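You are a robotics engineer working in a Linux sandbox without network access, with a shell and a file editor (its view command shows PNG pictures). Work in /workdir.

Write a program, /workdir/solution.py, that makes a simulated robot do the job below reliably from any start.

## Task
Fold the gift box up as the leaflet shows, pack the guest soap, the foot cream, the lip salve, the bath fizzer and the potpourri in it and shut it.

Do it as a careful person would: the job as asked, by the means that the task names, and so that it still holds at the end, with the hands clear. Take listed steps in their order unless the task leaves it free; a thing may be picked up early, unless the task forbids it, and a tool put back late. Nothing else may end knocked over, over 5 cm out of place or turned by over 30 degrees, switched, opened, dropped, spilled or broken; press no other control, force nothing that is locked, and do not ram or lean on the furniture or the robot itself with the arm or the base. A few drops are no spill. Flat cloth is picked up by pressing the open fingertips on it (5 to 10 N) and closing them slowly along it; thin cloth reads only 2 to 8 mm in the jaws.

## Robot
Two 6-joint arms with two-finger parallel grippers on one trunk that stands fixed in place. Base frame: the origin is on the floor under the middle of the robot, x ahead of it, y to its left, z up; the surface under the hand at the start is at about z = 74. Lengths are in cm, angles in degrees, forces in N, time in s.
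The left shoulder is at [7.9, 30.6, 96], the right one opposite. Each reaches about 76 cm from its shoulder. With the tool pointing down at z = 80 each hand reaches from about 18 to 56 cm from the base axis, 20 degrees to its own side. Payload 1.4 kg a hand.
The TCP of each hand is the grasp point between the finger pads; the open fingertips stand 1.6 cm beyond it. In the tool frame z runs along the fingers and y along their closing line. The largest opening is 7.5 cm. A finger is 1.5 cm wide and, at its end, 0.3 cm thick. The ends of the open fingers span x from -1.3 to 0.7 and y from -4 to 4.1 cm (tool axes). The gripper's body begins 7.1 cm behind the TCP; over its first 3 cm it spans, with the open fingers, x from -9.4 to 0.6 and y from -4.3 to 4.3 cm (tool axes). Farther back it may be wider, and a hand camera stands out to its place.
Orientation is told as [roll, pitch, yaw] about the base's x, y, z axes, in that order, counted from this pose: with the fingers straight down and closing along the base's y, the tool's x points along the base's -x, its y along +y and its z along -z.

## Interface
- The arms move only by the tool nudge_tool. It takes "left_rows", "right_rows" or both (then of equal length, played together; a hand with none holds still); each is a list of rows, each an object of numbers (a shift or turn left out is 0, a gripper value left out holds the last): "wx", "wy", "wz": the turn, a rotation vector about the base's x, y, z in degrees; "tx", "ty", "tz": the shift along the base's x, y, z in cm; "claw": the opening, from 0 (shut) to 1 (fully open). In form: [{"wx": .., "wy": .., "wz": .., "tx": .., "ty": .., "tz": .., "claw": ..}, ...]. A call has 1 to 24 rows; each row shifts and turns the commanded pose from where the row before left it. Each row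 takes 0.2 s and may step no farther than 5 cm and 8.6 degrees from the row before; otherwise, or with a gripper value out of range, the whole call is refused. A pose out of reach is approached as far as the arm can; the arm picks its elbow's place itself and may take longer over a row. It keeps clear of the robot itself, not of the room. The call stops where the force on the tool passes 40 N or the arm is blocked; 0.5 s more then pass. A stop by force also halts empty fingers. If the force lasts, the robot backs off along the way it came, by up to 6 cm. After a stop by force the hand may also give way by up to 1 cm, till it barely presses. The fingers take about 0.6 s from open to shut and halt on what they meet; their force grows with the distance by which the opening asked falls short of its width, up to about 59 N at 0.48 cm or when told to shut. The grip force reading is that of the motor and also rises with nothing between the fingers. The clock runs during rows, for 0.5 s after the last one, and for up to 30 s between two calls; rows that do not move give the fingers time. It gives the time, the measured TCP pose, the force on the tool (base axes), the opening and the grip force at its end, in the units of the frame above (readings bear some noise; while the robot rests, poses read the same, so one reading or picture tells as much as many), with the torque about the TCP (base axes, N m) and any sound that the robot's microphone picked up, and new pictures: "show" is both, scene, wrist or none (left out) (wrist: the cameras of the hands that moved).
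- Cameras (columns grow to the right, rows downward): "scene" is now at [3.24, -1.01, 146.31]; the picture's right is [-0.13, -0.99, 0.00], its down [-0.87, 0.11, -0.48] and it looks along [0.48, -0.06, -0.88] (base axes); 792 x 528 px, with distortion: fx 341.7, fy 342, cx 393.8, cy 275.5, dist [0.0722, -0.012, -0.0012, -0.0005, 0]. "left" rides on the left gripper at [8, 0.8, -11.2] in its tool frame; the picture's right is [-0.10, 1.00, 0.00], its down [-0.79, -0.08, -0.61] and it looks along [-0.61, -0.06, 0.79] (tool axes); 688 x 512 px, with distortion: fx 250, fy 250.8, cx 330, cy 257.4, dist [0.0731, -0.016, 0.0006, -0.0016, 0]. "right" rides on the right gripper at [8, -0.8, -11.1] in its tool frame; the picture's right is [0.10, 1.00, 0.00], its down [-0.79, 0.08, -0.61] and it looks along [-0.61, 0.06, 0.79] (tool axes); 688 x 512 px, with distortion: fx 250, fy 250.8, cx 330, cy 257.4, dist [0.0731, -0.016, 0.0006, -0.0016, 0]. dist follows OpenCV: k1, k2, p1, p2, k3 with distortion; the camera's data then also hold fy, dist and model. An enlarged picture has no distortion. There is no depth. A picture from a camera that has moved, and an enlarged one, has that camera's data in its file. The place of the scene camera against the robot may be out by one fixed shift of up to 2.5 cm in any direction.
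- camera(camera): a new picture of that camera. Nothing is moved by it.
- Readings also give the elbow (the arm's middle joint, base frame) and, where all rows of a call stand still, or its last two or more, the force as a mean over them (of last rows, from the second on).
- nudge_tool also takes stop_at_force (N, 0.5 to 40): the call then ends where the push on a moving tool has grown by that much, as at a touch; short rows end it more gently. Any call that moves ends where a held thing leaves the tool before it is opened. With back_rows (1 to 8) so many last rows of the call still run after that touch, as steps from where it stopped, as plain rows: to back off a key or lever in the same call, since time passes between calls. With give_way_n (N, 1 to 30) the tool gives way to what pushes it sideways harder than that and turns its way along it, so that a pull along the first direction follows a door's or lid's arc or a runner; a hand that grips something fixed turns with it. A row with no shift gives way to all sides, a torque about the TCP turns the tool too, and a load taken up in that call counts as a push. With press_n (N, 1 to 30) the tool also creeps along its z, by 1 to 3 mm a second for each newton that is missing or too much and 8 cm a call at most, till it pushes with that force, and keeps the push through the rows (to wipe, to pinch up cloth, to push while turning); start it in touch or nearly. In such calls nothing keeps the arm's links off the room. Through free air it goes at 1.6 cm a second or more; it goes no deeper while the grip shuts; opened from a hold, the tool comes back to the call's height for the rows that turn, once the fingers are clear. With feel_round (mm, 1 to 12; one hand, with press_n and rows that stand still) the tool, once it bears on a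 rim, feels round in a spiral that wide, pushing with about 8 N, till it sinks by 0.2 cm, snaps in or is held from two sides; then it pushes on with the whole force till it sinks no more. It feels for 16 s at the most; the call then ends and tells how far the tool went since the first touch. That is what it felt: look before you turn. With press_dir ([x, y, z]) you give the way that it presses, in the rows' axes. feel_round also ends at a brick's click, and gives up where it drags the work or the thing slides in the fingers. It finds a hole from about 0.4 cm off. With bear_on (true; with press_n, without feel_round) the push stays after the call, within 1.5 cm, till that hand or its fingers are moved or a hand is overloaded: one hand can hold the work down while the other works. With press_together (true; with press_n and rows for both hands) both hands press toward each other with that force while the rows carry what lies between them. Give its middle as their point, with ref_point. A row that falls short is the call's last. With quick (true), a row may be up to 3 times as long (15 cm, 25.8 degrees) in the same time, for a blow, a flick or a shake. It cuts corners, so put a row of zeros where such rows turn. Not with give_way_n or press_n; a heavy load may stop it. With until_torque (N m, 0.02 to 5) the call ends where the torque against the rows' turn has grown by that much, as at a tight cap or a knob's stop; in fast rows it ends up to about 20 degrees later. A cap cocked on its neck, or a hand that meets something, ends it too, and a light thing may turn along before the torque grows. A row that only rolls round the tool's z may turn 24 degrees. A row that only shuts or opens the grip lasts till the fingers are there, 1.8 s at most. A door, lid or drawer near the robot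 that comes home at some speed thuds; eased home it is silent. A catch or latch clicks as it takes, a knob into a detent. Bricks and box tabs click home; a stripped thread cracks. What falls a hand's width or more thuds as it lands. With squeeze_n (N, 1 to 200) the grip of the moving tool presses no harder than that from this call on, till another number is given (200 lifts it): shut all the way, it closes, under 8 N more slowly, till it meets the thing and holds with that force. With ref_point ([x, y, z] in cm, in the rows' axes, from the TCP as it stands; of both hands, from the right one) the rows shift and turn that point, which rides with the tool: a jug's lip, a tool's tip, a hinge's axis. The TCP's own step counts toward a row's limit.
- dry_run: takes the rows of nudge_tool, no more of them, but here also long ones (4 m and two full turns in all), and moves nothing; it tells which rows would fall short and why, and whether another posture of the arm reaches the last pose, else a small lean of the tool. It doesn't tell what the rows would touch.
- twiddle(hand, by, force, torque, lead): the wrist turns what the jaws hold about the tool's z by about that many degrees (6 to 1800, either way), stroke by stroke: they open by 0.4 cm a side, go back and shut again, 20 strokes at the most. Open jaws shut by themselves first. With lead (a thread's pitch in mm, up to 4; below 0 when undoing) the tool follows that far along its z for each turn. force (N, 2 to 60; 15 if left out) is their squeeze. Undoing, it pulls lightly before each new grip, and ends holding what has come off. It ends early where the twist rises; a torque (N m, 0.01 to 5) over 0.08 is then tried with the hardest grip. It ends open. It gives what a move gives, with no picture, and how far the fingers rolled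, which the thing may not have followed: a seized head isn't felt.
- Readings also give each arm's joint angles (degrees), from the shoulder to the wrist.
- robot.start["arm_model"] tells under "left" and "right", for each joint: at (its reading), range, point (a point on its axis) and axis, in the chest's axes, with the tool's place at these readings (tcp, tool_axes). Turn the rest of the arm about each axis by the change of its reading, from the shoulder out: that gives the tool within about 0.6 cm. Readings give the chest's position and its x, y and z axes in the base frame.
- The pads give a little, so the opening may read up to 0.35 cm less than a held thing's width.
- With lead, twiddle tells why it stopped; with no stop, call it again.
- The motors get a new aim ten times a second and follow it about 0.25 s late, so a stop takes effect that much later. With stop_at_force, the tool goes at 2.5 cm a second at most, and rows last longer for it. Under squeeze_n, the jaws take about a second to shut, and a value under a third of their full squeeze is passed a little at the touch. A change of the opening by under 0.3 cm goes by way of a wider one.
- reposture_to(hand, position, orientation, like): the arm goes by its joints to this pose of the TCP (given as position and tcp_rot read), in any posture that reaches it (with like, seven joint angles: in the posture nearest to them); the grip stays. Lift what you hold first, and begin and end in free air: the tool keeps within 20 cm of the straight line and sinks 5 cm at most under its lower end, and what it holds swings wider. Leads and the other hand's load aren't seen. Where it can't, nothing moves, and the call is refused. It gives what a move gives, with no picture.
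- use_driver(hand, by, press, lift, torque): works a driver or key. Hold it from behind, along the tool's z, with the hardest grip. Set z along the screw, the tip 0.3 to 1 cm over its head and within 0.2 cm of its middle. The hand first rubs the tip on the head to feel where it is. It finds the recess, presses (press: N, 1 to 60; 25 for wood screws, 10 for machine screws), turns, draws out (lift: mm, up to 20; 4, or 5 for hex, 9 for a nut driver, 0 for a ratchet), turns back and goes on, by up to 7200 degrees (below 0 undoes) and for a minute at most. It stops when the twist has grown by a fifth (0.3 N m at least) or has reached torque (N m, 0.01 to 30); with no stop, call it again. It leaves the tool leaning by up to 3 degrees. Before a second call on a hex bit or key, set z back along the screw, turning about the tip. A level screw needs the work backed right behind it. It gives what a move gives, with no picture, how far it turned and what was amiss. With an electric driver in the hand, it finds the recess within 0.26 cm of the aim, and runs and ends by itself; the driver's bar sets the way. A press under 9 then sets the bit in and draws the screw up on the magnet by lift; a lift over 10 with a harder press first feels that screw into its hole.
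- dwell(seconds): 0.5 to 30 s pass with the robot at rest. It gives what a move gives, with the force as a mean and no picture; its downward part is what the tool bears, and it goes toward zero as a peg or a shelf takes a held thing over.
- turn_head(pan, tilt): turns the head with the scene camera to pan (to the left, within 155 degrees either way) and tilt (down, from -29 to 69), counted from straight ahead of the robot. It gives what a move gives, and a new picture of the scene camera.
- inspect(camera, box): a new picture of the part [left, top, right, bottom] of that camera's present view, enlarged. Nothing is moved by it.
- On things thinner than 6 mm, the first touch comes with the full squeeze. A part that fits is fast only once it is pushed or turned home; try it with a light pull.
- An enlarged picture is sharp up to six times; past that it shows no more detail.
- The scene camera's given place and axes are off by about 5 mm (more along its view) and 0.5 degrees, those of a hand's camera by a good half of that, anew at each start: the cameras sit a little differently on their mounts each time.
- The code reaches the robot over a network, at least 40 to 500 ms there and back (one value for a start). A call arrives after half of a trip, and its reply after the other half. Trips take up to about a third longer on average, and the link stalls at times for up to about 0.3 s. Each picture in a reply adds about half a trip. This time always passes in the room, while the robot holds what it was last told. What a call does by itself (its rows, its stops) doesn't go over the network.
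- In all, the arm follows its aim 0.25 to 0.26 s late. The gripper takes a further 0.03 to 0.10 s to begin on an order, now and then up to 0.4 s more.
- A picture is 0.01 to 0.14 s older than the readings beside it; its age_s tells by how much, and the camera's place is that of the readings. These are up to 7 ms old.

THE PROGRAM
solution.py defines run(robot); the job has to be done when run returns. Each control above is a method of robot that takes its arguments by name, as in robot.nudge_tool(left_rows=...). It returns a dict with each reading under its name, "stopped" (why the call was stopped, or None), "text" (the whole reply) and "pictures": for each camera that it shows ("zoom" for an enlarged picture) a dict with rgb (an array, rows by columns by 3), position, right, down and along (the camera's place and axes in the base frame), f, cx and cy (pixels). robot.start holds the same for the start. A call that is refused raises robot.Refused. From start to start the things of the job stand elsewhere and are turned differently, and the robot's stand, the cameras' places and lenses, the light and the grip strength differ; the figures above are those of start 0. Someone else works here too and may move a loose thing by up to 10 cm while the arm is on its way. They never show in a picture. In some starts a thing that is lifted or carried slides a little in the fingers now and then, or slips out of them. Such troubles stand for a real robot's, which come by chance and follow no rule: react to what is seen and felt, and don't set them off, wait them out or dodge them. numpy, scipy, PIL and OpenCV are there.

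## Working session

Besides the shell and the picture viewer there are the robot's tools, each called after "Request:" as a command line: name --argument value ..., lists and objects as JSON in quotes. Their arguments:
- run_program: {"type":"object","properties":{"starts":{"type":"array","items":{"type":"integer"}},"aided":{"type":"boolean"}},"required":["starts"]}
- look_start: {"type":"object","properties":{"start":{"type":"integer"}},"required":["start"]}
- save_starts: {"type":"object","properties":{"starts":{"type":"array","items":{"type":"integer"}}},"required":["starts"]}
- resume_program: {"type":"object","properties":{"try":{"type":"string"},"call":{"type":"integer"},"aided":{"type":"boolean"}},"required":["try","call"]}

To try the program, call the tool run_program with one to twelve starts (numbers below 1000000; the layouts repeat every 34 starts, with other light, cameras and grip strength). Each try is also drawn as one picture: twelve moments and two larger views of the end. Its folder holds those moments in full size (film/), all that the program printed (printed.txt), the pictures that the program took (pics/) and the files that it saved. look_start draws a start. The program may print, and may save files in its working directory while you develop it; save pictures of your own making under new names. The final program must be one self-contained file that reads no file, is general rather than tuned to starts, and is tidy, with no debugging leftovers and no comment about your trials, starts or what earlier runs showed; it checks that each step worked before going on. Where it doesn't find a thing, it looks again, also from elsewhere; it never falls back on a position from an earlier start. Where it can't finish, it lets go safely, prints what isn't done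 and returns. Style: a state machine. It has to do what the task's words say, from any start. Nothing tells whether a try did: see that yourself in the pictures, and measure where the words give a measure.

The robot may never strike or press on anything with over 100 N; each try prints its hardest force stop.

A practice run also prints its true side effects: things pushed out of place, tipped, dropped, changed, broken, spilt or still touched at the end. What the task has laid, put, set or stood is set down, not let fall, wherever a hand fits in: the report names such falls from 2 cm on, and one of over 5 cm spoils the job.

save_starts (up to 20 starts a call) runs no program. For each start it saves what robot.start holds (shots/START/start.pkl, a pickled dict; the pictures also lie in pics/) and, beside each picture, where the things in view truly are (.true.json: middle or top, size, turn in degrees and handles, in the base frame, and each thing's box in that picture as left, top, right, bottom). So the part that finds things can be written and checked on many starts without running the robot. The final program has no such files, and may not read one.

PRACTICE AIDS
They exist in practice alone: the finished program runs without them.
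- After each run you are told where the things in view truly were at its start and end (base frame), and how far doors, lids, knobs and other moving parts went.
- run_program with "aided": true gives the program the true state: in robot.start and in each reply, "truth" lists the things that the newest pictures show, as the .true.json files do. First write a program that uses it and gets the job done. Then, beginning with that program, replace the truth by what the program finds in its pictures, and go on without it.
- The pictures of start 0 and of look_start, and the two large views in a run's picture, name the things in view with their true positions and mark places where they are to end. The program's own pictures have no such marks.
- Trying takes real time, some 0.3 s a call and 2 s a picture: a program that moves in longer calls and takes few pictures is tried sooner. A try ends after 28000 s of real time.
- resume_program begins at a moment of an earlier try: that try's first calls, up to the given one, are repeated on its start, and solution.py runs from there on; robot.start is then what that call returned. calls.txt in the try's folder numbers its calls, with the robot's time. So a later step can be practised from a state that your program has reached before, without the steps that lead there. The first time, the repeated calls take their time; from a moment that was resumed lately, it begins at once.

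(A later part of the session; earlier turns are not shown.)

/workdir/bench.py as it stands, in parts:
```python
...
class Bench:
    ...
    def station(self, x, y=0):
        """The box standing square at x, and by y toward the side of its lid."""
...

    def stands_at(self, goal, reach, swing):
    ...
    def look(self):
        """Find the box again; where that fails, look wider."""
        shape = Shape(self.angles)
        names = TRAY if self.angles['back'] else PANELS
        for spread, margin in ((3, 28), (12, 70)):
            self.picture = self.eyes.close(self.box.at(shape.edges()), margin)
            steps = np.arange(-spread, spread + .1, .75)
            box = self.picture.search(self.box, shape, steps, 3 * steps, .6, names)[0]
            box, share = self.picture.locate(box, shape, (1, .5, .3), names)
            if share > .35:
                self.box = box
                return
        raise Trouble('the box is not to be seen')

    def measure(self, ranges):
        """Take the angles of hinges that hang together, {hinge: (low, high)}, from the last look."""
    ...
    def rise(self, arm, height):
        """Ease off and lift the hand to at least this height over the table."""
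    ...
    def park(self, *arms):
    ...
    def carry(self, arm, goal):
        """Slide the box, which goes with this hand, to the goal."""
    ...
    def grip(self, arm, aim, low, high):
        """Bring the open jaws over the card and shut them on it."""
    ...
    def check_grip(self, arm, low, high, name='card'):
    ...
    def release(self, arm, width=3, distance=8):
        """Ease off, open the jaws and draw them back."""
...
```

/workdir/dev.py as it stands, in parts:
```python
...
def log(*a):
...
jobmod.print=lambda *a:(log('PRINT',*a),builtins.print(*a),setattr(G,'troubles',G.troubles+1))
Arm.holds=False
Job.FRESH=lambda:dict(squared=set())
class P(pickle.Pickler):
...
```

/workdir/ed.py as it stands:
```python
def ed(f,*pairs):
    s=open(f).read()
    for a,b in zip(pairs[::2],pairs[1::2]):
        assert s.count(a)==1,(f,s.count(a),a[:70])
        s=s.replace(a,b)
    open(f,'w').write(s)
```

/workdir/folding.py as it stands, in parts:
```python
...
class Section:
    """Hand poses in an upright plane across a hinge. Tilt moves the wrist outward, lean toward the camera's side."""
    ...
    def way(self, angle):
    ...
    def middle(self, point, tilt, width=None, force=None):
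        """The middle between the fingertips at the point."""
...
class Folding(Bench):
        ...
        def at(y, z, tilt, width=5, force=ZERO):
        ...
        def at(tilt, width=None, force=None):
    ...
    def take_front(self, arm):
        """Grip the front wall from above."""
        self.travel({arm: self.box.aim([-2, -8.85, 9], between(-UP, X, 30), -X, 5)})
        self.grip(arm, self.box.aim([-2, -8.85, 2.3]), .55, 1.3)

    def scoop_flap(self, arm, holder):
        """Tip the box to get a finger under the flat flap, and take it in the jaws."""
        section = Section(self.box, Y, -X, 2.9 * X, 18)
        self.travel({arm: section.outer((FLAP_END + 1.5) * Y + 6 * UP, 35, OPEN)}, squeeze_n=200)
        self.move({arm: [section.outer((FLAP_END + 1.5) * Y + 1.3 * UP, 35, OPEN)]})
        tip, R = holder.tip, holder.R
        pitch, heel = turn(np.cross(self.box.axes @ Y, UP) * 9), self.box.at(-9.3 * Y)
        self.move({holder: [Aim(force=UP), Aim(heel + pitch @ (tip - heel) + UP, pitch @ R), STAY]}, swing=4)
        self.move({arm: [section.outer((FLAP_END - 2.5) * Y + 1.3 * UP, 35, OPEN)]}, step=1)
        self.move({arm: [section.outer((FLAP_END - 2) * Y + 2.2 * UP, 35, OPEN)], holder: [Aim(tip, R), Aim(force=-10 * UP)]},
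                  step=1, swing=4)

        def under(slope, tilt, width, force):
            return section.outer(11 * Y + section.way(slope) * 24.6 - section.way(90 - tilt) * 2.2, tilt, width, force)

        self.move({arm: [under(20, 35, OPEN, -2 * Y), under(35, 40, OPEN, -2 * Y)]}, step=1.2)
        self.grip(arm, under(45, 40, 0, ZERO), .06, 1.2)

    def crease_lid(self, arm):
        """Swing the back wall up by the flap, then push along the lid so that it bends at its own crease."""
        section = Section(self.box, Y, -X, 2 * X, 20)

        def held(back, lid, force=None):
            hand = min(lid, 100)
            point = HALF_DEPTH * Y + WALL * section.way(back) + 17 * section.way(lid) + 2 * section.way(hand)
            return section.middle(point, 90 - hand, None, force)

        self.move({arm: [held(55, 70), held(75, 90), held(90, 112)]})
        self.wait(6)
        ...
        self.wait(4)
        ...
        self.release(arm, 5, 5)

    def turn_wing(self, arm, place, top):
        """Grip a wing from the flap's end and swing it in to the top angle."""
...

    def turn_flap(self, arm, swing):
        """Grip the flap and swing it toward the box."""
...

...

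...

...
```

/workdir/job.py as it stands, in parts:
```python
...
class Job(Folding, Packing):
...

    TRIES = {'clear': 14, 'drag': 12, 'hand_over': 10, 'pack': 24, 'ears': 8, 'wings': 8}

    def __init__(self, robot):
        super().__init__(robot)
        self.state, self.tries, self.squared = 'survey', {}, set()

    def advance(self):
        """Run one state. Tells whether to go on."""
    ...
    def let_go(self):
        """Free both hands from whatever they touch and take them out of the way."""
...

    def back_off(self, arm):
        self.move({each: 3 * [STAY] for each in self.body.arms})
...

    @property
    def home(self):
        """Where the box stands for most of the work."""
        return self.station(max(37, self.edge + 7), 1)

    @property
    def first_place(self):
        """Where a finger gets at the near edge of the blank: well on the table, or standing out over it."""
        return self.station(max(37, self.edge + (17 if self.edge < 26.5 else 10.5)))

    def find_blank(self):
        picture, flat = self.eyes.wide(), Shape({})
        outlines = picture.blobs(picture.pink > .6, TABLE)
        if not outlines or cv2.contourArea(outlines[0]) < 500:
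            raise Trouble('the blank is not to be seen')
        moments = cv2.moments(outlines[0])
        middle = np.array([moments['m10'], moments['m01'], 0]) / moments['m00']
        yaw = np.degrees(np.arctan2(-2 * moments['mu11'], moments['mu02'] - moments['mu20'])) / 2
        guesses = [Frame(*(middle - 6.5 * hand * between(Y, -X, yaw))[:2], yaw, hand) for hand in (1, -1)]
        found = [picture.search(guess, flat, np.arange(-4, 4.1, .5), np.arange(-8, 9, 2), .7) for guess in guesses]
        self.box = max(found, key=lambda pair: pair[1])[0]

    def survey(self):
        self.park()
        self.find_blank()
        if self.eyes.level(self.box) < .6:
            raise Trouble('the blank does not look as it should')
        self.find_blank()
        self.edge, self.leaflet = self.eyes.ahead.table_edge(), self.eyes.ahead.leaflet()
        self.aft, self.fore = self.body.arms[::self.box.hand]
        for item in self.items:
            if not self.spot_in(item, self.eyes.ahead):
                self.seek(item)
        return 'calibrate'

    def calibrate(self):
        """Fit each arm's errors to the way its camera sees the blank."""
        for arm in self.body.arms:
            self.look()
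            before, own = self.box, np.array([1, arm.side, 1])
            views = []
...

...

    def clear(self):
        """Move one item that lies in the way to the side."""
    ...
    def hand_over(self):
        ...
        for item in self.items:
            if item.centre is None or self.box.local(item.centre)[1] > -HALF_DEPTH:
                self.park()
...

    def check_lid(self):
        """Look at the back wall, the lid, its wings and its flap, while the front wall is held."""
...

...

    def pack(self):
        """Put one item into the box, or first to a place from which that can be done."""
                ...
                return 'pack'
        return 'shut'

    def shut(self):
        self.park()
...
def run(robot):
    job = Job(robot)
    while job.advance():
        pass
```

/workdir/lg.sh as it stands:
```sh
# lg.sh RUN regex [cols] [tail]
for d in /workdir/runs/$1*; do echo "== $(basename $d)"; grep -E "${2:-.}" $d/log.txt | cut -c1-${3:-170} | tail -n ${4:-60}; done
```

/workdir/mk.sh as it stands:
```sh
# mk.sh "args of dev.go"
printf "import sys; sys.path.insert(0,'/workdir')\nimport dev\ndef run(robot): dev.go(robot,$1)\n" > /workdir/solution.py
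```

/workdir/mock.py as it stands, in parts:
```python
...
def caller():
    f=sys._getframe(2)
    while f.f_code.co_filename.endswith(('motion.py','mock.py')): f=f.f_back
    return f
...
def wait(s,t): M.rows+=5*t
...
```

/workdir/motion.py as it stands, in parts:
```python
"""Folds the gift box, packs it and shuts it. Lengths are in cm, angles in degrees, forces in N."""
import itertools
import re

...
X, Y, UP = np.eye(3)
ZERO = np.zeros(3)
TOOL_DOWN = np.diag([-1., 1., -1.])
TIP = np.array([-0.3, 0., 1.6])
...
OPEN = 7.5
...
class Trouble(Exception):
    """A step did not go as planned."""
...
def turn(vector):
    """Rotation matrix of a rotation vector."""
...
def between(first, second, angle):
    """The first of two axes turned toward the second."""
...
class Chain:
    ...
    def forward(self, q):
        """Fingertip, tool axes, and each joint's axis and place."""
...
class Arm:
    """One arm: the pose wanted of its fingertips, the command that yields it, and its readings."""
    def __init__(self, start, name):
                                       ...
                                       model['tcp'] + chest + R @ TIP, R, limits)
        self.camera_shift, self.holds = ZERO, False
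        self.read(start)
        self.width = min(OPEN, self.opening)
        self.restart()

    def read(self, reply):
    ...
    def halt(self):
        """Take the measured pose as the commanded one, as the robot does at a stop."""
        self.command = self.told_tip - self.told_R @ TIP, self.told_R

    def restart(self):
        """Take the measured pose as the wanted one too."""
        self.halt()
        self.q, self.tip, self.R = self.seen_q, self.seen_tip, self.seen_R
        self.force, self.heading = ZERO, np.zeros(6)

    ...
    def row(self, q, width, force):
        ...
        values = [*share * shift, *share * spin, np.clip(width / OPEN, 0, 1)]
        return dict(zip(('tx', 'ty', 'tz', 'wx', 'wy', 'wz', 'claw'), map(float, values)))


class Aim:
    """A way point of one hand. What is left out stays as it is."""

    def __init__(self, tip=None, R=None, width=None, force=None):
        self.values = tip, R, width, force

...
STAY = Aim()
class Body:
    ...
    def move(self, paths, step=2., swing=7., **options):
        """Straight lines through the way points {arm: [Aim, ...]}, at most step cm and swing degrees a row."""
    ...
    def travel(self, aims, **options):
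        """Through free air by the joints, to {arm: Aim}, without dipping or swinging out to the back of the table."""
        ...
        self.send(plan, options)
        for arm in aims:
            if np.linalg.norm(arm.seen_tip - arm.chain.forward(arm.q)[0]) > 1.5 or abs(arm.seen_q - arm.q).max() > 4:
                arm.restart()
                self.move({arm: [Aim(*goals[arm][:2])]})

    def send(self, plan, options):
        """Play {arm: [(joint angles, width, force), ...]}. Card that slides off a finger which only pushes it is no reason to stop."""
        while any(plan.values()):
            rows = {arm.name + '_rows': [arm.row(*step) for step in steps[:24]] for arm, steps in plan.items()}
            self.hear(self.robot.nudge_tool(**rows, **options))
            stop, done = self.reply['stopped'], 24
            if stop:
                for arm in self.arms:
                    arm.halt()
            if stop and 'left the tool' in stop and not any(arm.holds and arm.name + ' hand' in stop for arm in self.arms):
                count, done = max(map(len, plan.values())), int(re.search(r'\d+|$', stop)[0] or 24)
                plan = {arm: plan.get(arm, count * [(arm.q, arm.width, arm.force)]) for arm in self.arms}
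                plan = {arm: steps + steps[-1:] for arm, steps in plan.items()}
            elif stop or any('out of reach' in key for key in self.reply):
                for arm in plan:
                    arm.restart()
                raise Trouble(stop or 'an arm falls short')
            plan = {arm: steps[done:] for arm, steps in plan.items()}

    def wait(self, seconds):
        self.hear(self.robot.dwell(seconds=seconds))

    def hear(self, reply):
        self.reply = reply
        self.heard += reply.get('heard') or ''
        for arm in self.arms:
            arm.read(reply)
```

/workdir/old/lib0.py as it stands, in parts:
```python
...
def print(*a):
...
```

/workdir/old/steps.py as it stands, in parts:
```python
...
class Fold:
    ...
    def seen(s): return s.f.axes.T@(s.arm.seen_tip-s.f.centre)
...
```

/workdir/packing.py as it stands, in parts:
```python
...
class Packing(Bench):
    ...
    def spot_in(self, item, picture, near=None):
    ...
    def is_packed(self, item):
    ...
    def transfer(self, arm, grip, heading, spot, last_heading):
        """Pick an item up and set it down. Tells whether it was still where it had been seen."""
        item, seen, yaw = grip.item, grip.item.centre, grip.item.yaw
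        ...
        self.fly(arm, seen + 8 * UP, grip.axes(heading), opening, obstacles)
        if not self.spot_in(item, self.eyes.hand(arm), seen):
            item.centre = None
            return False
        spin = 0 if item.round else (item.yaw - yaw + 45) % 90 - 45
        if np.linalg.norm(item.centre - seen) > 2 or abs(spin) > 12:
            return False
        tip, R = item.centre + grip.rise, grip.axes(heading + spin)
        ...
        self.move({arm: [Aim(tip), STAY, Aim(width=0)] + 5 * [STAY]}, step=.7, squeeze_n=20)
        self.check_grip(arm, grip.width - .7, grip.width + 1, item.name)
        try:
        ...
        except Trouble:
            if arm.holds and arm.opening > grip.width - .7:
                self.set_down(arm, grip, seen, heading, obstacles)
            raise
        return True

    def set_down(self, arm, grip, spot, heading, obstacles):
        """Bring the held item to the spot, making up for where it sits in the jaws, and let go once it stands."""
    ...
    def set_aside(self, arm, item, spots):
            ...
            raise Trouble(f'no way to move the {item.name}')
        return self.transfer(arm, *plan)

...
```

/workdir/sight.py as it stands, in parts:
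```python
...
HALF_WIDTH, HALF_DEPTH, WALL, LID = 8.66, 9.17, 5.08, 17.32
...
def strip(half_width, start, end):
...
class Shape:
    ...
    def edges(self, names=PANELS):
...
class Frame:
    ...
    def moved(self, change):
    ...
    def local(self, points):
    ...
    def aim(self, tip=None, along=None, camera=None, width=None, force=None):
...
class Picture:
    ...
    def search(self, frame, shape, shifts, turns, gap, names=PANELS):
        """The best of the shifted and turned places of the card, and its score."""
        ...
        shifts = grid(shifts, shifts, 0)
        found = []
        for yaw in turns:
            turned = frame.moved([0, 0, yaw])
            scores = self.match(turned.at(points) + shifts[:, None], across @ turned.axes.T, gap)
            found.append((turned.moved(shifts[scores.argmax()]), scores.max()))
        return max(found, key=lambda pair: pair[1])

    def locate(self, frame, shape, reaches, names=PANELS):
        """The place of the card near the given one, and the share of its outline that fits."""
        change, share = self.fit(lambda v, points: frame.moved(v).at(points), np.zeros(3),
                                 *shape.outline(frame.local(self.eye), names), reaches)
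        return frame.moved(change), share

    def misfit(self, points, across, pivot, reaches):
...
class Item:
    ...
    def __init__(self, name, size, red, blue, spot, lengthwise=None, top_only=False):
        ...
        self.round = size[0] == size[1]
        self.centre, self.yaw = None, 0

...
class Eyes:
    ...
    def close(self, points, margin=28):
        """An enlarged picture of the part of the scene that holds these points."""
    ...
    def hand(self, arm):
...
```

```bash
cd /workdir && cp -r motion.py sight.py bench.py folding.py packing.py job.py old/ 2>/dev/null; python3 - <<'E'
from ed import ed
ed('motion.py',
"""        self.camera_shift, self.holds = ZERO, False
        self.read(start)
        self.width = min(OPEN, self.opening)
        self.restart()
""","""        self.camera_shift, self.holds, self.adrift = ZERO, False, False
        self.read(start)
        self.width = min(OPEN, self.opening)
        self.halt()
        self.restart()
""",
'''        """Take the measured pose as the wanted one too."""
        self.halt()
''','''        """Take the measured pose as the wanted one."""
''',
"""        return dict(zip(('tx', 'ty', 'tz', 'wx', 'wy', 'wz', 'claw'), map(float, values)))
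""",'''        return dict(zip(('tx', 'ty', 'tz', 'wx', 'wy', 'wz', 'claw'), map(float, values)))

    def take_back(self, rows):
        """Take rows that were not played off the command."""
        for row in rows[::-1]:
            shift, spin = np.reshape(list(row.values())[:6], (2, 3))
            self.command = self.command[0] - shift, turn(-spin) @ self.command[1]
''',
"""        for arm in aims:
            if np.linalg.norm(arm.seen_tip - arm.chain.forward(arm.q)[0]) > 1.5 or abs(arm.seen_q - arm.q).max() > 4:
                arm.restart()
                self.move({arm: [Aim(*goals[arm][:2])]})
""","""        for arm in aims:
            if arm.adrift or np.linalg.norm(arm.seen_tip - arm.chain.forward(arm.q)[0]) > 1.5 or abs(arm.seen_q - arm.q).max() > 4:
                self.realign(arm)

    def realign(self, arm):
        \"\"\"Rows add up, and so does what they fall short: give the commanded pose outright.\"\"\"
        position, R = arm.command
        self.hear(self.robot.reposture_to(hand=arm.name, position=position.tolist(), like=np.insert(arm.q, 2, 0).tolist(),
                                          orientation=Rotation.from_matrix(R @ TOOL_DOWN).as_euler('xyz', degrees=True).tolist()))
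        arm.adrift = False
        self.check_stop(self.arms)
""",
'''        """Play {arm: [(joint angles, width, force), ...]}. Card that slides off a finger which only pushes it is no reason to stop."""
        while any(plan.values()):
            rows = {arm.name + '_rows': [arm.row(*step) for step in steps[:24]] for arm, steps in plan.items()}
            self.hear(self.robot.nudge_tool(**rows, **options))
            stop, done = self.reply['stopped'], 24
            if stop:
                for arm in self.arms:
                    arm.halt()
            if stop and 'left the tool' in stop and not any(arm.holds and arm.name + ' hand' in stop for arm in self.arms):
                count, done = max(map(len, plan.values())), int(re.search(r'\\d+|$', stop)[0] or 24)
                plan = {arm: plan.get(arm, count * [(arm.q, arm.width, arm.force)]) for arm in self.arms}
                plan = {arm: steps + steps[-1:] for arm, steps in plan.items()}
            elif stop or any('out of reach' in key for key in self.reply):
                for arm in plan:
                    arm.restart()
                raise Trouble(stop or 'an arm falls short')
            plan = {arm: steps[done:] for arm, steps in plan.items()}
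''','''        """Play {arm: [(joint angles, width, force), ...]}. Card that slides off a finger which only pushes it is no reason to stop."""
        while any(plan.values()):
            rows = {arm: [arm.row(*step) for step in steps[:24]] for arm, steps in plan.items()}
            self.hear(self.robot.nudge_tool(**{arm.name + '_rows': rows[arm] for arm in rows}, **options))
            stop = self.reply['stopped'] or ''
            if 'left the tool' in stop and not any(arm.holds and arm.name + ' hand' in stop for arm in self.arms):
                count, done = max(map(len, plan.values())), int(re.search(r'\\d+|$', stop)[0] or 24)
                plan = {arm: plan.get(arm, count * [(arm.q, arm.width, arm.force)]) for arm in self.arms}
                plan = {arm: steps + steps[-1:] for arm, steps in plan.items()}
            else:
                self.check_stop(rows)
                done = self.check_reach(rows)
            plan = {arm: steps[done:] for arm, steps in plan.items()}

    def check_stop(self, arms):
        if self.reply['stopped']:
            self.give_up(arms, self.reply['stopped'])

    def check_reach(self, rows):
        """How many of the rows were played: one that falls short is the last. A little may be missing."""
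        done = 24
        for key, arm in itertools.product(self.reply, rows):
            if key.startswith(arm.name + ' hand out of reach'):
                done = min(done, int(re.search(r'\\d+|$', self.reply[key])[0] or 24))
                short = re.search(r'short by ([\\d.]+) cm and ([\\d.]+)', self.reply[key])
                arm.adrift += .1 + float(short[1]) + float(short[2]) / 4 if short else 9
        for arm in rows:
            arm.take_back(rows[arm][done:])
        if any('out of reach' in key for key in self.reply) and any(arm.adrift > 1.5 for arm in rows):
            self.give_up(rows, 'an arm falls short')
        return done

    def give_up(self, arms, reason):
        for arm in arms:
            arm.restart()
        raise Trouble(reason)
''',
"""        for arm in self.arms:
            arm.read(reply)""","""        for arm in self.arms:
            arm.read(reply)
            if reply['stopped']:
                arm.halt()""")
E
grep -n "restart\|halt" *.py | grep -v "^old" | cut -c1-140; cat runs/059*/printed.txt | cut -c1-250 | head -30
```

```text
job.py:35:                arm.restart()
motion.py:135:        self.halt()
motion.py:136:        self.restart()
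motion.py:145:    def halt(self):
motion.py:149:    def restart(self):
motion.py:303:            arm.restart()
motion.py:315:                arm.halt()
```

```bash
cd /workdir && python3 - <<'E'
from ed import ed
ed('motion.py',
"self.camera_shift, self.holds, self.adrift = ZERO, False, False","self.camera_shift, self.holds = ZERO, False",
"""        self.command = self.told_tip - self.told_R @ TIP, self.told_R
""","""        self.command, self.drift = (self.told_tip - self.told_R @ TIP, self.told_R), 0
""",
"if arm.adrift or","if arm.drift or",
"arm.adrift += .1","arm.drift += .1",
"any(arm.adrift > 1.5","any(arm.drift > 1.5",
"""        self.hear(self.robot.reposture_to(hand=arm.name, position=position.tolist(), like=np.insert(arm.q, 2, 0).tolist(),
                                          orientation=Rotation.from_matrix(R @ TOOL_DOWN).as_euler('xyz', degrees=True).tolist()))
        arm.adrift = False
        self.check_stop(self.arms)
""","""        angles = Rotation.from_matrix(R @ TOOL_DOWN).as_euler('xyz', degrees=True)
        with contextlib.suppress(self.robot.Refused):
            self.hear(self.robot.reposture_to(hand=arm.name, position=position.tolist(), orientation=angles.tolist(),
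                                              like=np.insert(arm.q, 2, 0).tolist()))
            arm.drift = 0
            self.check_stop([arm])
""","import itertools\n","import contextlib\nimport itertools\n")
ed('dev.py',"Arm.holds=False","Arm.holds=False;Arm.drift=0")
import re,glob,collections
d=collections.defaultdict(list)
for f in glob.glob('runs/058*/log.txt'):
    for l in open(f):
        if l.startswith('==='): st=l.split()[1]
        m=re.search(r'LOOK.*share ([\d.]+)',l)
        if m: d[st].append(float(m[1]))
for k,v in d.items(): print(k,len(v),sorted(v)[:6],max(v))
E
sh lg.sh 058 "^MEAS.*Fw" 100 7 | head -50; sed -n '/=== wings/,/=== pack/p' runs/058_start3/log.txt | cut -c1-190 | head -50
```

```text
calibrate 24 [0.88, 0.88, 0.88, 0.89, 0.9, 0.9] 0.93
drag 28 [0.68, 0.69, 0.7, 0.73, 0.74, 0.75] 0.94
near_side 6 [0.89, 0.89, 0.9, 0.91, 0.93, 0.94] 0.94
far_side 12 [0.5, 0.51, 0.51, 0.52, 0.53, 0.58] 0.81
square_sides 18 [0.82, 0.86, 0.86, 0.88, 0.89, 0.91] 0.97
ears 19 [0.88, 0.89, 0.89, 0.9, 0.91, 0.91] 0.98
front 12 [0.76, 0.76, 0.77, 0.77, 0.78, 0.78] 0.96
lock 6 [0.9, 0.91, 0.92, 0.92, 0.92, 0.93] 0.93
lid 20 [0.68, 0.71, 0.71, 0.71, 0.75, 0.77] 0.94
wings 18 [0.65, 0.68, 0.69, 0.7, 0.7, 0.7] 0.93
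flap 10 [0.69, 0.7, 0.7, 0.7, 0.71, 0.71] 0.76
pack 33 [0.89, 0.89, 0.89, 0.9, 0.9, 0.9] 0.93
shut 22 [0.36, 0.36, 0.36, 0.38, 0.39, 0.39] 0.96
== 058_start0
MEAS bw:-1/0? lid:1/-0? Nw:4/1? Fw:6/1? flap:-2/0?
MEAS bw:38/43? lid:33/27? Nw:3/1? Fw:3/1? flap:1/1?
MEAS bw:42/43? lid:28/27? Nw:0/1? Fw:1/1? flap:3/1?
MEAS bw:47/46? lid:22/25? Nw:2/1? Fw:80/79? flap:0/-5?
MEAS bw:43/42? lid:22/23? Nw:86/87? Fw:79/79? flap:-3/-7?
MEAS bw:43/42? lid:22/23? Nw:87/87? Fw:79/79? flap:-3/-7?
MEAS bw:32/33? lid:34/34? Nw:86/87? Fw:80/79? flap:117/48?
== 058_start1
MEAS bw:0/0? lid:0/-0? Nw:-3/1? Fw:6/1? flap:0/0?
MEAS bw:-3/0? lid:4/1? Nw:-3/1? Fw:9/1? flap:-1/1?
== 058_start3
MEAS bw:-1/0? lid:1/-0? Nw:-3/0? Fw:6/1? flap:0/0?
MEAS bw:47/45? lid:25/29? Nw:-4/0? Fw:-2/1? flap:1/1?
MEAS bw:46/45? lid:26/29? Nw:-3/0? Fw:-1/1? flap:1/1?
MEAS bw:48/45? lid:24/31? Nw:1/0? Fw:82/82? flap:-2/-8?
MEAS bw:43/42? lid:25/27? Nw:87/87? Fw:81/82? flap:-8/-11?
MEAS bw:43/42? lid:25/27? Nw:87/87? Fw:81/82? flap:-8/-11?
MEAS bw:34/36? lid:34/34? Nw:87/87? Fw:78/82? flap:50/48?
== 058_start6
MEAS bw:0/0? lid:0/-0? Nw:1/0? Fw:3/1? flap:-1/0?
MEAS bw:34/34? lid:42/44? Nw:0/0? Fw:1/1? flap:2/0?
MEAS bw:34/34? lid:42/44? Nw:0/0? Fw:1/1? flap:2/0?
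MEAS bw:39/34? lid:35/44? Nw:-1/0? Fw:84/81? flap:1/-8?
MEAS bw:38/33? lid:30/38? Nw:86/88? Fw:81/81? flap:-2/-11?
MEAS bw:35/33? lid:34/38? Nw:86/88? Fw:80/81? flap:-6/-11?
MEAS bw:26/27? lid:43/43? Nw:86/88? Fw:81/81? flap:52/49?
== 058_start7
MEAS bw:45/44? lid:30/30? Nw:-2/1? Fw:0/1? flap:-1/2?
MEAS bw:44/44? lid:30/30? Nw:-2/1? Fw:0/1? flap:-2/1?
MEAS bw:48/58? lid:20/14? Nw:-3/1? Fw:78/77? flap:-3/-1?
MEAS bw:45/46? lid:22/19? Nw:0/1? Fw:81/83? flap:-5/-4?
MEAS bw:42/42? lid:21/23? Nw:87/87? Fw:83/83? flap:-9/-11?
MEAS bw:42/42? lid:21/23? Nw:87/87? Fw:83/83? flap:-9/-11?
MEAS bw:35/35? lid:31/30? Nw:87/87? Fw:81/83? flap:118/48?
== 058_start8
MEAS bw:0/0? lid:0/-0? Nw:0/1? Fw:2/1? flap:0/0?
MEAS bw:43/45? lid:29/27? Nw:-1/1? Fw:1/1? flap:-1/1?
MEAS bw:43/45? lid:29/27? Nw:-3/1? Fw:0/1? flap:-2/1?
MEAS bw:43/42? lid:29/34? Nw:-2/1? Fw:82/82? flap:-6/-5?
MEAS bw:44/42? lid:24/26? Nw:86/87? Fw:81/82? flap:-9/-10?
MEAS bw:44/42? lid:24/26? Nw:86/87? Fw:81/82? flap:-9/-10?
MEAS bw:39/38? lid:30/32? Nw:85/87? Fw:81/82? flap:51/48?
=== wings call 382 t 696
[384] LOOK [37.2 0.7 0.] err [0.1 -0.9 0.] share 0.70
MEAS bw:46/45? lid:26/29? Nw:-3/0? Fw:-1/1? flap:1/1?
[385] turn_wing:228 l[10.6 20.3 26.3] e[-0.6 0.2 -0.2] r[-1 -8 3] MISS[2 39 45 86 71 6] F[-9 1 -5] w6.00
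[386] turn_wing:229 l[11.2 16.6 15.9] e[0. 0. 0.4] F[3 0 2] w6.00
[388] grip:107 l[11.1 16.6 15.8] e[-0.1 -0. 0.3] F[2 0 0] w0.20 bw=43 Fw=-0
[390] turn_wing:231 l[5.2 13.9 16.3] e[-0.4 0.3 -0.2] r[3 0 10] MISS[23 20 95 60 81 -116] F[8 -1 2] w0.20 box[36.9 1.8 2.] bw=38 lid=41 Fw=138 flap=-19
[392] turn_wing:232 box[36.8 1.8 2.]
[393] turn_wing:233 l[8.2 13.3 16.7] e[-0.1 0.4 0.] F[-9 4 -2] w0.20 box[37. 1.6 0.] bw=45 lid=31 Fw=88 flap=-8
[395] release:120 l[8. 15.9 27.6] e[-0.3 0. -0.2] r[-2 -6 1] MISS[16 29 56 86 76 -70] F[0 -1 -2] w1.50 Fw=82
=== wings call 395 t 729
[396] leave_lid:280 l[4. 27.6 28.5] e[-0.3 -0.2 -0.3] r[0 -7 2] MISS[0 15 73 86 75 -86] F[4 -1 2] w1.50
[398] LOOK [37.2 0.7 -0.1] err [0.2 -0.9 -0.1] share 0.71
MEAS bw:48/45? lid:24/31? Nw:1/0? Fw:82/82? flap:-2/-8?
[399] turn_wing:228 l[-10.7 22. 26.3] F[2 1 2] w6.05
[400] turn_wing:228 l[-11.5 19.7 26.5] e[-0.3 -0.3 -0.1] r[8 -5 15] MISS[29 -25 116 80 86 -116] F[2 2 -1] w6.05
[401] turn_wing:229 l[-11.5 16.5 15.5] e[-0.3 0.2 -0.2] r[5 -3 10] MISS[34 -22 139 53 82 -116] F[1 1 3] w6.05
[403] grip:107 l[-11.1 15.3 15.9] e[-0.1 -0.1 -0.1] r[4 -3 8] MISS[35 -20 137 53 81 -116] F[-2 2 -3] w0.20 box[37.1 1.7 -1.] lid=29 Nw=27
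[405] turn_wing:231 l[-6.5 15.5 15.7] e[-1. 0.3 -0.3] r[1 1 -4] F[-6 0 -1] w0.23 box[36.6 1.9 3.] bw=43 Nw=147 flap=-23
[407] turn_wing:232 lid=28
[408] turn_wing:233 l[-8.7 14. 16.3] e[-0.4 0.4 -0.3] F[3 -1 0] w0.20 box[36.9 1.6 1.] Nw=89 flap=-11
[410] release:120 l[-8.7 17. 27.5] e[-0.4 -0.1 -0.] F[-3 1 -3] w1.50 box[37. 1.6 1.] Nw=87
=== wings call 410 t 768
[411] leave_lid:280 l[-12.5 29. 28.3] e[-0.2 -0.1 -0.2] r[4 -11 4] MISS[-4 -26 110 86 75 -92] F[2 -2 1] w1.50
[413] LOOK [37.1 0.8 0.5] err [0.1 -0.8 -0.5] share 0.72
MEAS bw:43/42? lid:25/27? Nw:87/87? Fw:81/82? flap:-8/-11?
=== flap call 413 t 774
[415] LOOK [37.1 0.8 0.3] err [0.1 -0.8 -0.7] share 0.70
MEAS bw:43/42? lid:25/27? Nw:87/87? Fw:81/82? flap:-8/-11?
[416] turn_flap:245 l[-0.1 23.9 26.5] e[-0.1 0.4 -0.2] F[-5 -2 -4] w5.97
[417] grip:107 l[-0.3 20.5 21.] e[-0.3 0.1 -0.3] F[3 2 1] w0.20 box[37. 1.6 0.] bw=40 flap=-7
[418] turn_flap:247 l[-0.1 22.4 17.] e[-0.1 0.1 -0.1] MISS[37 40 88 86 147 45] F[-2 5 0] w0.20 box[37. 1.7 0.] bw=22 lid=32 flap=97
[419] turn_flap:249 l[-0. 18.5 21.] e[-0. 0.1 -0.3] F[2 -2 0] w0.20 bw=36 lid=34 flap=49
[420] release:120 l[-1.8 15.8 26.] e[-0.2 0.1 -0.4] MISS[36 18 78 86 121 32] F[-2 3 -3] w3.00
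=== flap call 420 t 794
[421] leave_lid:280 l[-5.8 27.6 27.5] e[-0.3 -0.1 0.] F[3 -4 4] w3.00
[423] LOOK [37.2 0.8 -0.1] err [0.2 -0.9 -0.1] share 0.71
MEAS bw:34/36? lid:34/34? Nw:87/87? Fw:78/82? flap:50/48?
[424] release:120 r[-6.3 -8.6 10.] e[0.1 0. -0.1] F[1 1 -3] w3.95 in=99
=== pack call 424 t 805
```

```bash
cd /workdir && python3 - <<'E'
from ed import ed
ed('bench.py',
"""        for spread, margin in ((3, 28), (12, 70)):
            self.picture = self.eyes.close(self.box.at(shape.edges()), margin)
            steps = np.arange(-spread, spread + .1, .75)
            box = self.picture.search(self.box, shape, steps, 3 * steps, .6, names)[0]
            box, share = self.picture.locate(box, shape, (1, .5, .3), names)
            if share > .35:
                self.box = box
                return
        raise Trouble('the box is not to be seen')
""","""        found = []
        for spread, margin in ((3, 28), (12, 70)):
            picture = self.eyes.close(self.box.at(shape.edges()), margin)
            steps = np.arange(-spread, spread + .1, .75)
            box = picture.search(self.box, shape, steps, 3 * steps, .6, names)[0]
            found.append((picture, *picture.locate(box, shape, (1, .5, .3), names)))
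            if found[-1][2] > .6:
                break
        self.picture, box, share = max(found, key=lambda entry: entry[2])
        if share < .38:
            raise Trouble('the box is not to be seen')
        self.box = box
""")
s=open('folding.py').read()
s=s[:s.index('    def turn_flap')]+'''    def take_flap(self, arm):
        """Grip the flap of the raised lid. Gives the hand's poses as the flap is bent and the lid sags."""
        section, back, lid = Section(self.box, Y, -X, X, 15), self.angles['back'], self.angles['back'] + self.angles['lid']

        def held(angle, sag=0, radius=1.8, width=None):
            point = HALF_DEPTH * Y + WALL * section.way(back - sag) + LID * section.way(lid - sag) + radius * section.way(lid + angle)
            return section.middle(point, 90 - lid - angle, width)

        self.travel({arm: held(self.angles['flap'], 0, 8, 6)}, squeeze_n=200)
        self.grip(arm, held(self.angles['flap']), .06, .7)
        return held

    def turn_flap(self, arm):
        """Swing the flap toward the box."""
        held = self.take_flap(arm)
        self.move({arm: [held(angle, sag) for angle, sag in np.linspace((self.angles['flap'], 0), (88, 15), 6)[1:]]})
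        self.move({arm: [held(50, 9)]})
        self.release(arm, 3, 6)

    def behind_lid(self, y, z, tilt, force=ZERO):
        """The open hand with its lower fingertip at this place; the upper one bears on the lid."""
        section = Section(self.box, Y, -X, ZERO, 12)
        return section.middle(y * Y + (z - .3) * UP - section.way(-tilt) * OPEN / 2, tilt, OPEN, force)

    def before_lid(self, y, z, tilt, force=ZERO):
        """The shut hand at the front of the box."""
        return Section(self.box, -Y, -X, ZERO, 12).middle(y * Y + (z - .2) * UP, tilt, 0, force)

    def lower_lid(self):
        """Push the back wall up and the lid over, against a finger at the front wall. Tells whether the wings went in."""
        fore, aft, back, front = self.fore, self.aft, self.behind_lid, self.before_lid
        self.travel({fore: front(-13, 8, 45), aft: back(34, 9, 55)}, squeeze_n=200)
        self.move({fore: [front(-11, 3, 45), front(-9.8, 3, 45)], aft: [back(25, 5, 55), back(22, 3, 55)]})
        self.move({aft: [back(19.8, 2.7, 55), back(16.4, 3.6, 55, -2 * Y), back(13.4, 3.9, 55, -2.5 * Y), back(10, 3.7, 55, -3 * Y - UP)],
                   fore: [STAY, front(-9.8, 3, 45, 2 * Y), STAY, front(-9.8, 3, 45, 3 * Y)]}, step=.8)
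        self.move({aft: [back(9.8, 3.7, 41, -3 * Y - 4 * UP), STAY]}, swing=3)
        self.wait(3)
        self.move({fore: [front(-14, 4, 40), front(-13, 7, 0)], aft: [back(9.8, 3.7, 41, -Y - 4 * UP)]})
        return aft.seen_tip[2] - aft.tip[2] < .4

    def tuck_flap(self):
        """Bend the flap in with an upright finger, and let it slide down along that finger. Tells whether the lid came down."""
        fore, aft, back, front = self.fore, self.aft, self.behind_lid, self.before_lid
        self.move({fore: [front(-11, 7, 0), front(-9.7, 6.2, 0, 4 * Y - UP), front(-6.5, 5.7, 10, 6 * Y - UP), STAY],
                   aft: [STAY, back(9.8, 3.7, 41, -4 * Y - UP), back(9.8, 3.7, 41, -6 * Y - UP)]}, step=.5)
        self.move({aft: [back(9.8, 3.7, 18, -5 * Y - 8 * UP)]}, swing=3)
        self.move({fore: [front(-8.6, 6, 8, Y), STAY, front(-10, 6.5, 8)], aft: [back(9.8, 3.7, 18, -2 * Y - 10 * UP)]}, step=.3)
        self.move({fore: [front(-10, 11, 10), front(-6, 11, 10)], aft: [back(9.8, 3.7, 18, -Y - 8 * UP)]})
        return aft.seen_tip[2] - aft.tip[2] < .5

    def press_lid(self):
        """Press the lid home and give its creases time to set."""
        self.move({self.fore: [self.before_lid(-6, 5.4, 10, -8 * UP), STAY]}, step=.6)
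        self.wait(8)

    def leave_box(self):
        self.move({self.aft: [Aim(force=ZERO), Aim(self.box.at([12, 0, 9]) @ np.eye(3)), self.behind_lid(18, 14, 35)]})
        self.rise(self.fore, 14)
'''
s=s.replace("Aim(self.box.at([12, 0, 9]) @ np.eye(3)), self.behind_lid(18, 14, 35)]})","self.behind_lid(12.4, 6, 40), self.behind_lid(22, 6, 50), self.behind_lid(34, 12, 50)]})")
open('folding.py','w').write(s)
ed('folding.py',
"""        self.travel({arm: self.box.aim([-2, -8.85, 9], between(-UP, X, 30), -X, 5)})
        self.grip(arm, self.box.aim([-2, -8.85, 2.3]), .55, 1.3)""",
"""        self.travel({arm: self.box.aim([-1, -8.85, 9], between(-UP, X, 24), -X, 3.6)}, squeeze_n=200)
        self.grip(arm, self.box.aim([-1, -8.85, 2.4]), .55, 1.3)""")
s=open('job.py').read()
a,b=s.index('    def check_lid'),s.index('    def pack(')
s=s[:a]+'''    @property
    def lid_slope(self):
        return self.angles['back'] + self.angles['lid']

    @property
    def last_place(self):
        """Where the box stands for the work on its lid and for packing."""
        return self.station(max(38, self.edge + 9.5), 1)

    def measure_lid(self):
        self.look()
        self.measure({'back': (0, 93), 'lid': (0, 96 if self.packed else 60)})
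        for name, most in (('near wing', 110), ('far wing', 110), ('flap', 84)):
            self.measure({name: (-15, most)})

    def hold_for_lid(self, turned=False):
        """Hold the box by its front wall, turned a little if the wrist needs it, and look at the lid."""
        if not self.fore.holds:
            self.park()
            self.look()
            self.take_front(self.fore)
        elif self.box.local(self.aft.tip)[1] < 30:
            self.move({self.aft: [Aim(self.aft.tip + self.box.axes @ [-2, 12, 1])]})
        self.park(self.aft)
        goal = self.last_place.moved(UP * turned * self.box.hand * (self.last_place.centre[0] - 22))
        if not self.stands_at(goal, 1.5, 4):
            self.move({self.fore: [Aim(force=ZERO)]})
            self.carry(self.fore, goal)
        self.move({self.fore: [Aim(force=-8 * UP)]})
        self.measure_lid()

    def lid(self):
        """Crease the back wall and the lid."""
        self.hold_for_lid()
        if self.lid_slope > 50:
            return 'wings'
        if self.lid_slope > 25:
            self.take_flap(self.aft)
        else:
            self.scoop_flap(self.aft, self.fore)
        self.crease_lid(self.aft)
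        self.angles.update(back=42, lid=28)
        return 'lid'

    def wings(self):
        """Bend one wing of the lid. A wing that stands out would land on the rim of the side."""
        self.hold_for_lid(turned=True)
        for place in ('far', 'near'):
            name = place + ' wing'
            if name not in self.squared or self.angles[name] < 86 - self.tries['wings']:
                self.turn_wing(self.aft, place, 158 + 8 * (self.angles[name] > 55))
                self.squared.add(name)
                self.angles[name] = 88
                return 'wings'
        return 'flap'

    def flap(self):
        self.hold_for_lid()
        if self.angles['flap'] < 36:
            self.turn_flap(self.aft)
            self.angles['flap'] = 50
            return 'flap'
        self.release(self.fore, 3.6, 9)
        return 'shut' if self.packed else 'pack'

'''+s[b:]
a,b=s.index("        return 'shut'\n\n    def shut"),s.index('\n\ndef run')
s=s[:a]+'''        self.packed = True
        return 'shut'

    def shut(self):
        """Shut the lid, and see with the hands clear that it stays shut."""
        self.park()
        self.measure_lid()
        if self.lid_slope > 174:
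            return 'done'
        if self.lid_slope < 100 and (self.angles['flap'] < 30 or not self.stands_at(self.last_place, 4, 10)):
            return 'flap'
        wings_in = self.lower_lid()
        if wings_in and self.tuck_flap():
            self.press_lid()
            self.angles.update(back=88, lid=93, flap=85)
        self.leave_box()
        self.squared.clear()
        return 'shut' if wings_in else 'wings'
'''+s[b:]
s=s.replace("self.state, self.tries, self.squared = 'survey', {}, set()","self.state, self.tries, self.squared, self.packed = 'survey', {}, set(), False")
s=s.replace("'wings': 8}","'wings': 12, 'flap': 10}")
open('job.py','w').write(s)
ed('dev.py',"dict(squared=set())","dict(squared=set(),packed=False)")
E
(python3 mock.py s 0 1 6 7 & python3 mock.py s 3 15 4 2; wait) 2>&1 | cut -c1-900
```

```text
0 done t=863 {'hold_for_lid:286 deg': 7, 'turn_flap:251 deg': 5} near_s.catchr:54=5.5body-cam far_si.catchl:54=5.7fore-j5 square.push_overr:101=5.4body-body square.push_overl:104=4.6body-body square.riser:59=4.3body-body front.raise_frontr:139=4.3body-body lid.crease_lidl:209=3.6body-fore flap.turn_flapl:251=2.1j5-j5
1 done t=849 {} LEAFnear_s.pressl:76=1.6body LEAFnear_s.risel:59=1.6body LEAFears.turn_earl:118=4.9fing
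6 done t=919 {'roll_side:73 deg': 5} 
7 done t=886 {} near_s.catchl:54=5.6body-cam far_si.catchr:54=5.7fore-j5 square.risel:59=4.3body-body front.raise_frontl:139=4.3body-body lid.crease_lidr:209=3.6body-fore flap.turn_flapr:251=2.1j5-j5
3 done t=886 {'hold_for_lid:286 deg': 7, 'turn_flap:251 deg': 5} near_s.catchr:54=5.6body-cam far_si.catchl:54=5.7fore-j5 square.push_overr:101=5.4body-body square.push_overl:104=4.6body-body square.riser:59=4.3body-body front.raise_frontr:139=4.3body-body lid.crease_lidl:209=3.6body-fore flap.turn_flapl:251=2.1j5-j5 LEAFpack.flyr:165=2.9body LEAFpack.transferr:124=2.3body
15 done t=916 {'roll_side:73 deg': 6} LEAFpack.transferr:124=4.2fing LEAFpack.flyr:165=4.8fing
4 done t=860 {} 
2 done t=860 {} 
```

```bash
cd /workdir && grep -h -E "turn_flap|crease_lid|scoop" runs/058*/log.txt | grep -o -E "(turn_flap|crease_lid|scoop_flap):[0-9]+|GAP[0-9.]+" | tr '\n' ' ' | grep -o -E "[a-z_]+:[0-9]+ GAP[0-9.]+" | sort | uniq -c; grep -B3 -A1 "robot's body" runs/058_start1/log.txt | head -6 | cut -c1-200; python3 - <<'E'
from ed import ed
ed('folding.py',"self.box.aim([-1, -8.85, 9], between(-UP, X, 24), -X, 3.6)","self.box.aim([x, -8.85, 9], between(-UP, X, 28), -X, 3.6)",
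"self.box.aim([-1, -8.85, 2.4])","self.box.aim([x, -8.85, 2.4])",
'''        """Grip the front wall from above."""
''','''        """Grip the front wall from above, leaning back out of the other arm's way."""
        x = np.clip(36.5 - self.box.at(-HALF_DEPTH * Y)[0], -2, 6)
''',
"Section(self.box, Y, -X, X, 15)","Section(self.box, Y, -X, 3 * X, 15)",
"Section(self.box, Y, -X, 2.9 * X, 18)","Section(self.box, Y, -X, 3.4 * X, 18)",
"Section(self.box, Y, -X, 2 * X, 20)","Section(self.box, Y, -X, 2.5 * X, 20)","(88, 15)","(85, 15)")
E
(python3 mock.py q 0 & python3 mock.py q 15; wait) 2>&1 | cut -c1-900
```

```text
[359] scoop_flap:186 l[1.9 33.9 3.4] e[-0.1 -0.2 0.2] F[-1 1 3] w7.48
[360] scoop_flap:189 r[-1.8 -9.4 3.3] e[0.1 -0.3 -0.1] F[2 2 -2] w0.86 box[36.4 0. 1.]t8 bw=19 lid=-2
[361] scoop_flap:190 l[1.8 29.8 3.4] e[-0.3 -0.2 0.2] F[3 2 -2] w7.48
[362] scoop_flap:191 l[1.9 30.2 4.2] e[-0.2 -0.3 0.1] F[0 -1 -3] w7.48 r[-2. -8.9 2.1] e[-0.1 -0.2 -0.2] F[-2 -2 11] w0.86 box[36.5 0.3 0.]t1 bw=8 lid=5 !!["row 6 (row 6: the arm would meet the robot'
PRINT lid: an arm falls short
[363] back_off:38 l[1.9 30.3 4.2] e[0.1 0. 0.] F[0 -1 -3] w7.48 r[-2. -8.8 2.2] e[0. 0.1 0.] F[-2 -3 10] w0.86 box[36.6 0.3 0.]t1
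0 done t=657 {'hold_for_lid:286 deg': 7, 'turn_flap:252 deg': 4} near_s.catchr:54=5.5body-cam far_si.catchl:54=5.7fore-j5 square.push_overr:101=5.4body-body square.push_overl:104=4.6body-body square.riser:59=4.3body-body front.raise_frontr:139=4.3body-body lid.crease_lidl:210=4.4cam-fore flap.turn_flapl:252=4.0j4-j5
15 done t=683 {'roll_side:73 deg': 6, 'turn_flap:252 deg': 4} near_s.catchr:54=5.2body-cam far_si.catchl:54=5.7fore-j5 square.push_overr:104=5.4body-body square.push_overl:101=4.5body-body square.riser:59=4.3body-body front.raise_frontr:139=4.3body-body lid.crease_lidl:210=4.2cam-fore flap.turn_flapl:252=4.6j4-j5
```

```bash
cd /workdir && python3 - <<'E'
from ed import ed
ed('packing.py',
"""        if not self.spot_in(item, self.eyes.hand(arm), seen):
            item.centre = None
            return False
""","""        item.doubted = not self.spot_in(item, self.eyes.hand(arm), seen) and not item.doubted
""",
"if np.linalg.norm(item.centre - seen) > 2 or abs(spin) > 12:\n            return False","if item.doubted or np.linalg.norm(item.centre - seen) > 2 or abs(spin) > 12:\n            return",
"            raise\n        return True\n","            raise\n",
"Pick an item up and set it down. Tells whether it was still where it had been seen.","Pick an item up and set it down, if the hand's camera shows it still where it had been seen.",
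"        return self.transfer(arm, *plan)","        self.transfer(arm, *plan)",
"self.check_grip(arm, grip.width - .7, grip.width + 1, item.name)","self.check_grip(arm, grip.width - .7 if item.round else 1.5, grip.width + 1, item.name)",
"arm.holds and arm.opening > grip.width - .7","arm.holds and arm.opening > 1.5")
ed('sight.py',"self.centre, self.yaw = None, 0","self.centre, self.yaw, self.doubted = None, 0, False")
ed('job.py',"if item.centre is None or self.box","if self.box",
"""    while job.advance():
        pass
""","""    while job.advance():
        pass
    if job.state != 'done':
        job.let_go()
        print(f'Gave up in the step "{job.state}". Not done: {job.left_to_do()}.')
""",
"""    def back_off(self""","""    def left_to_do(self):
        folded = self.packed or self.state == 'pack'
        missing = [f'packing the {item.name}' for item in self.items if not (folded and self.is_packed(item))]
        return ', '.join(([] if folded else ['folding the box']) + missing + ['shutting the lid'])

    def back_off(self""")
E
cat > build.py <<'E'
import re
parts=[re.sub(r'^from \w+ import \*\n','',open(f+'.py').read(),flags=re.M).strip('\n') for f in 'motion sight bench folding packing job'.split()]
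open('solution.py','w').write('\n\n\n'.join(parts)+'\n')
E
python3 build.py && python3 -c "import solution" && wc solution.py && (python3 -m pyflakes solution.py 2>&1 | head); python3 mock.py s 9 | cut -c1-60; sh mk.sh "limit=1900,troubles=4"
```

```text
 1636 10005 83635 solution.py
python3.13: No module named pyflakes
9 done t=874 {'hold_for_lid:291 deg': 7, 'turn_flap:252 deg'
```

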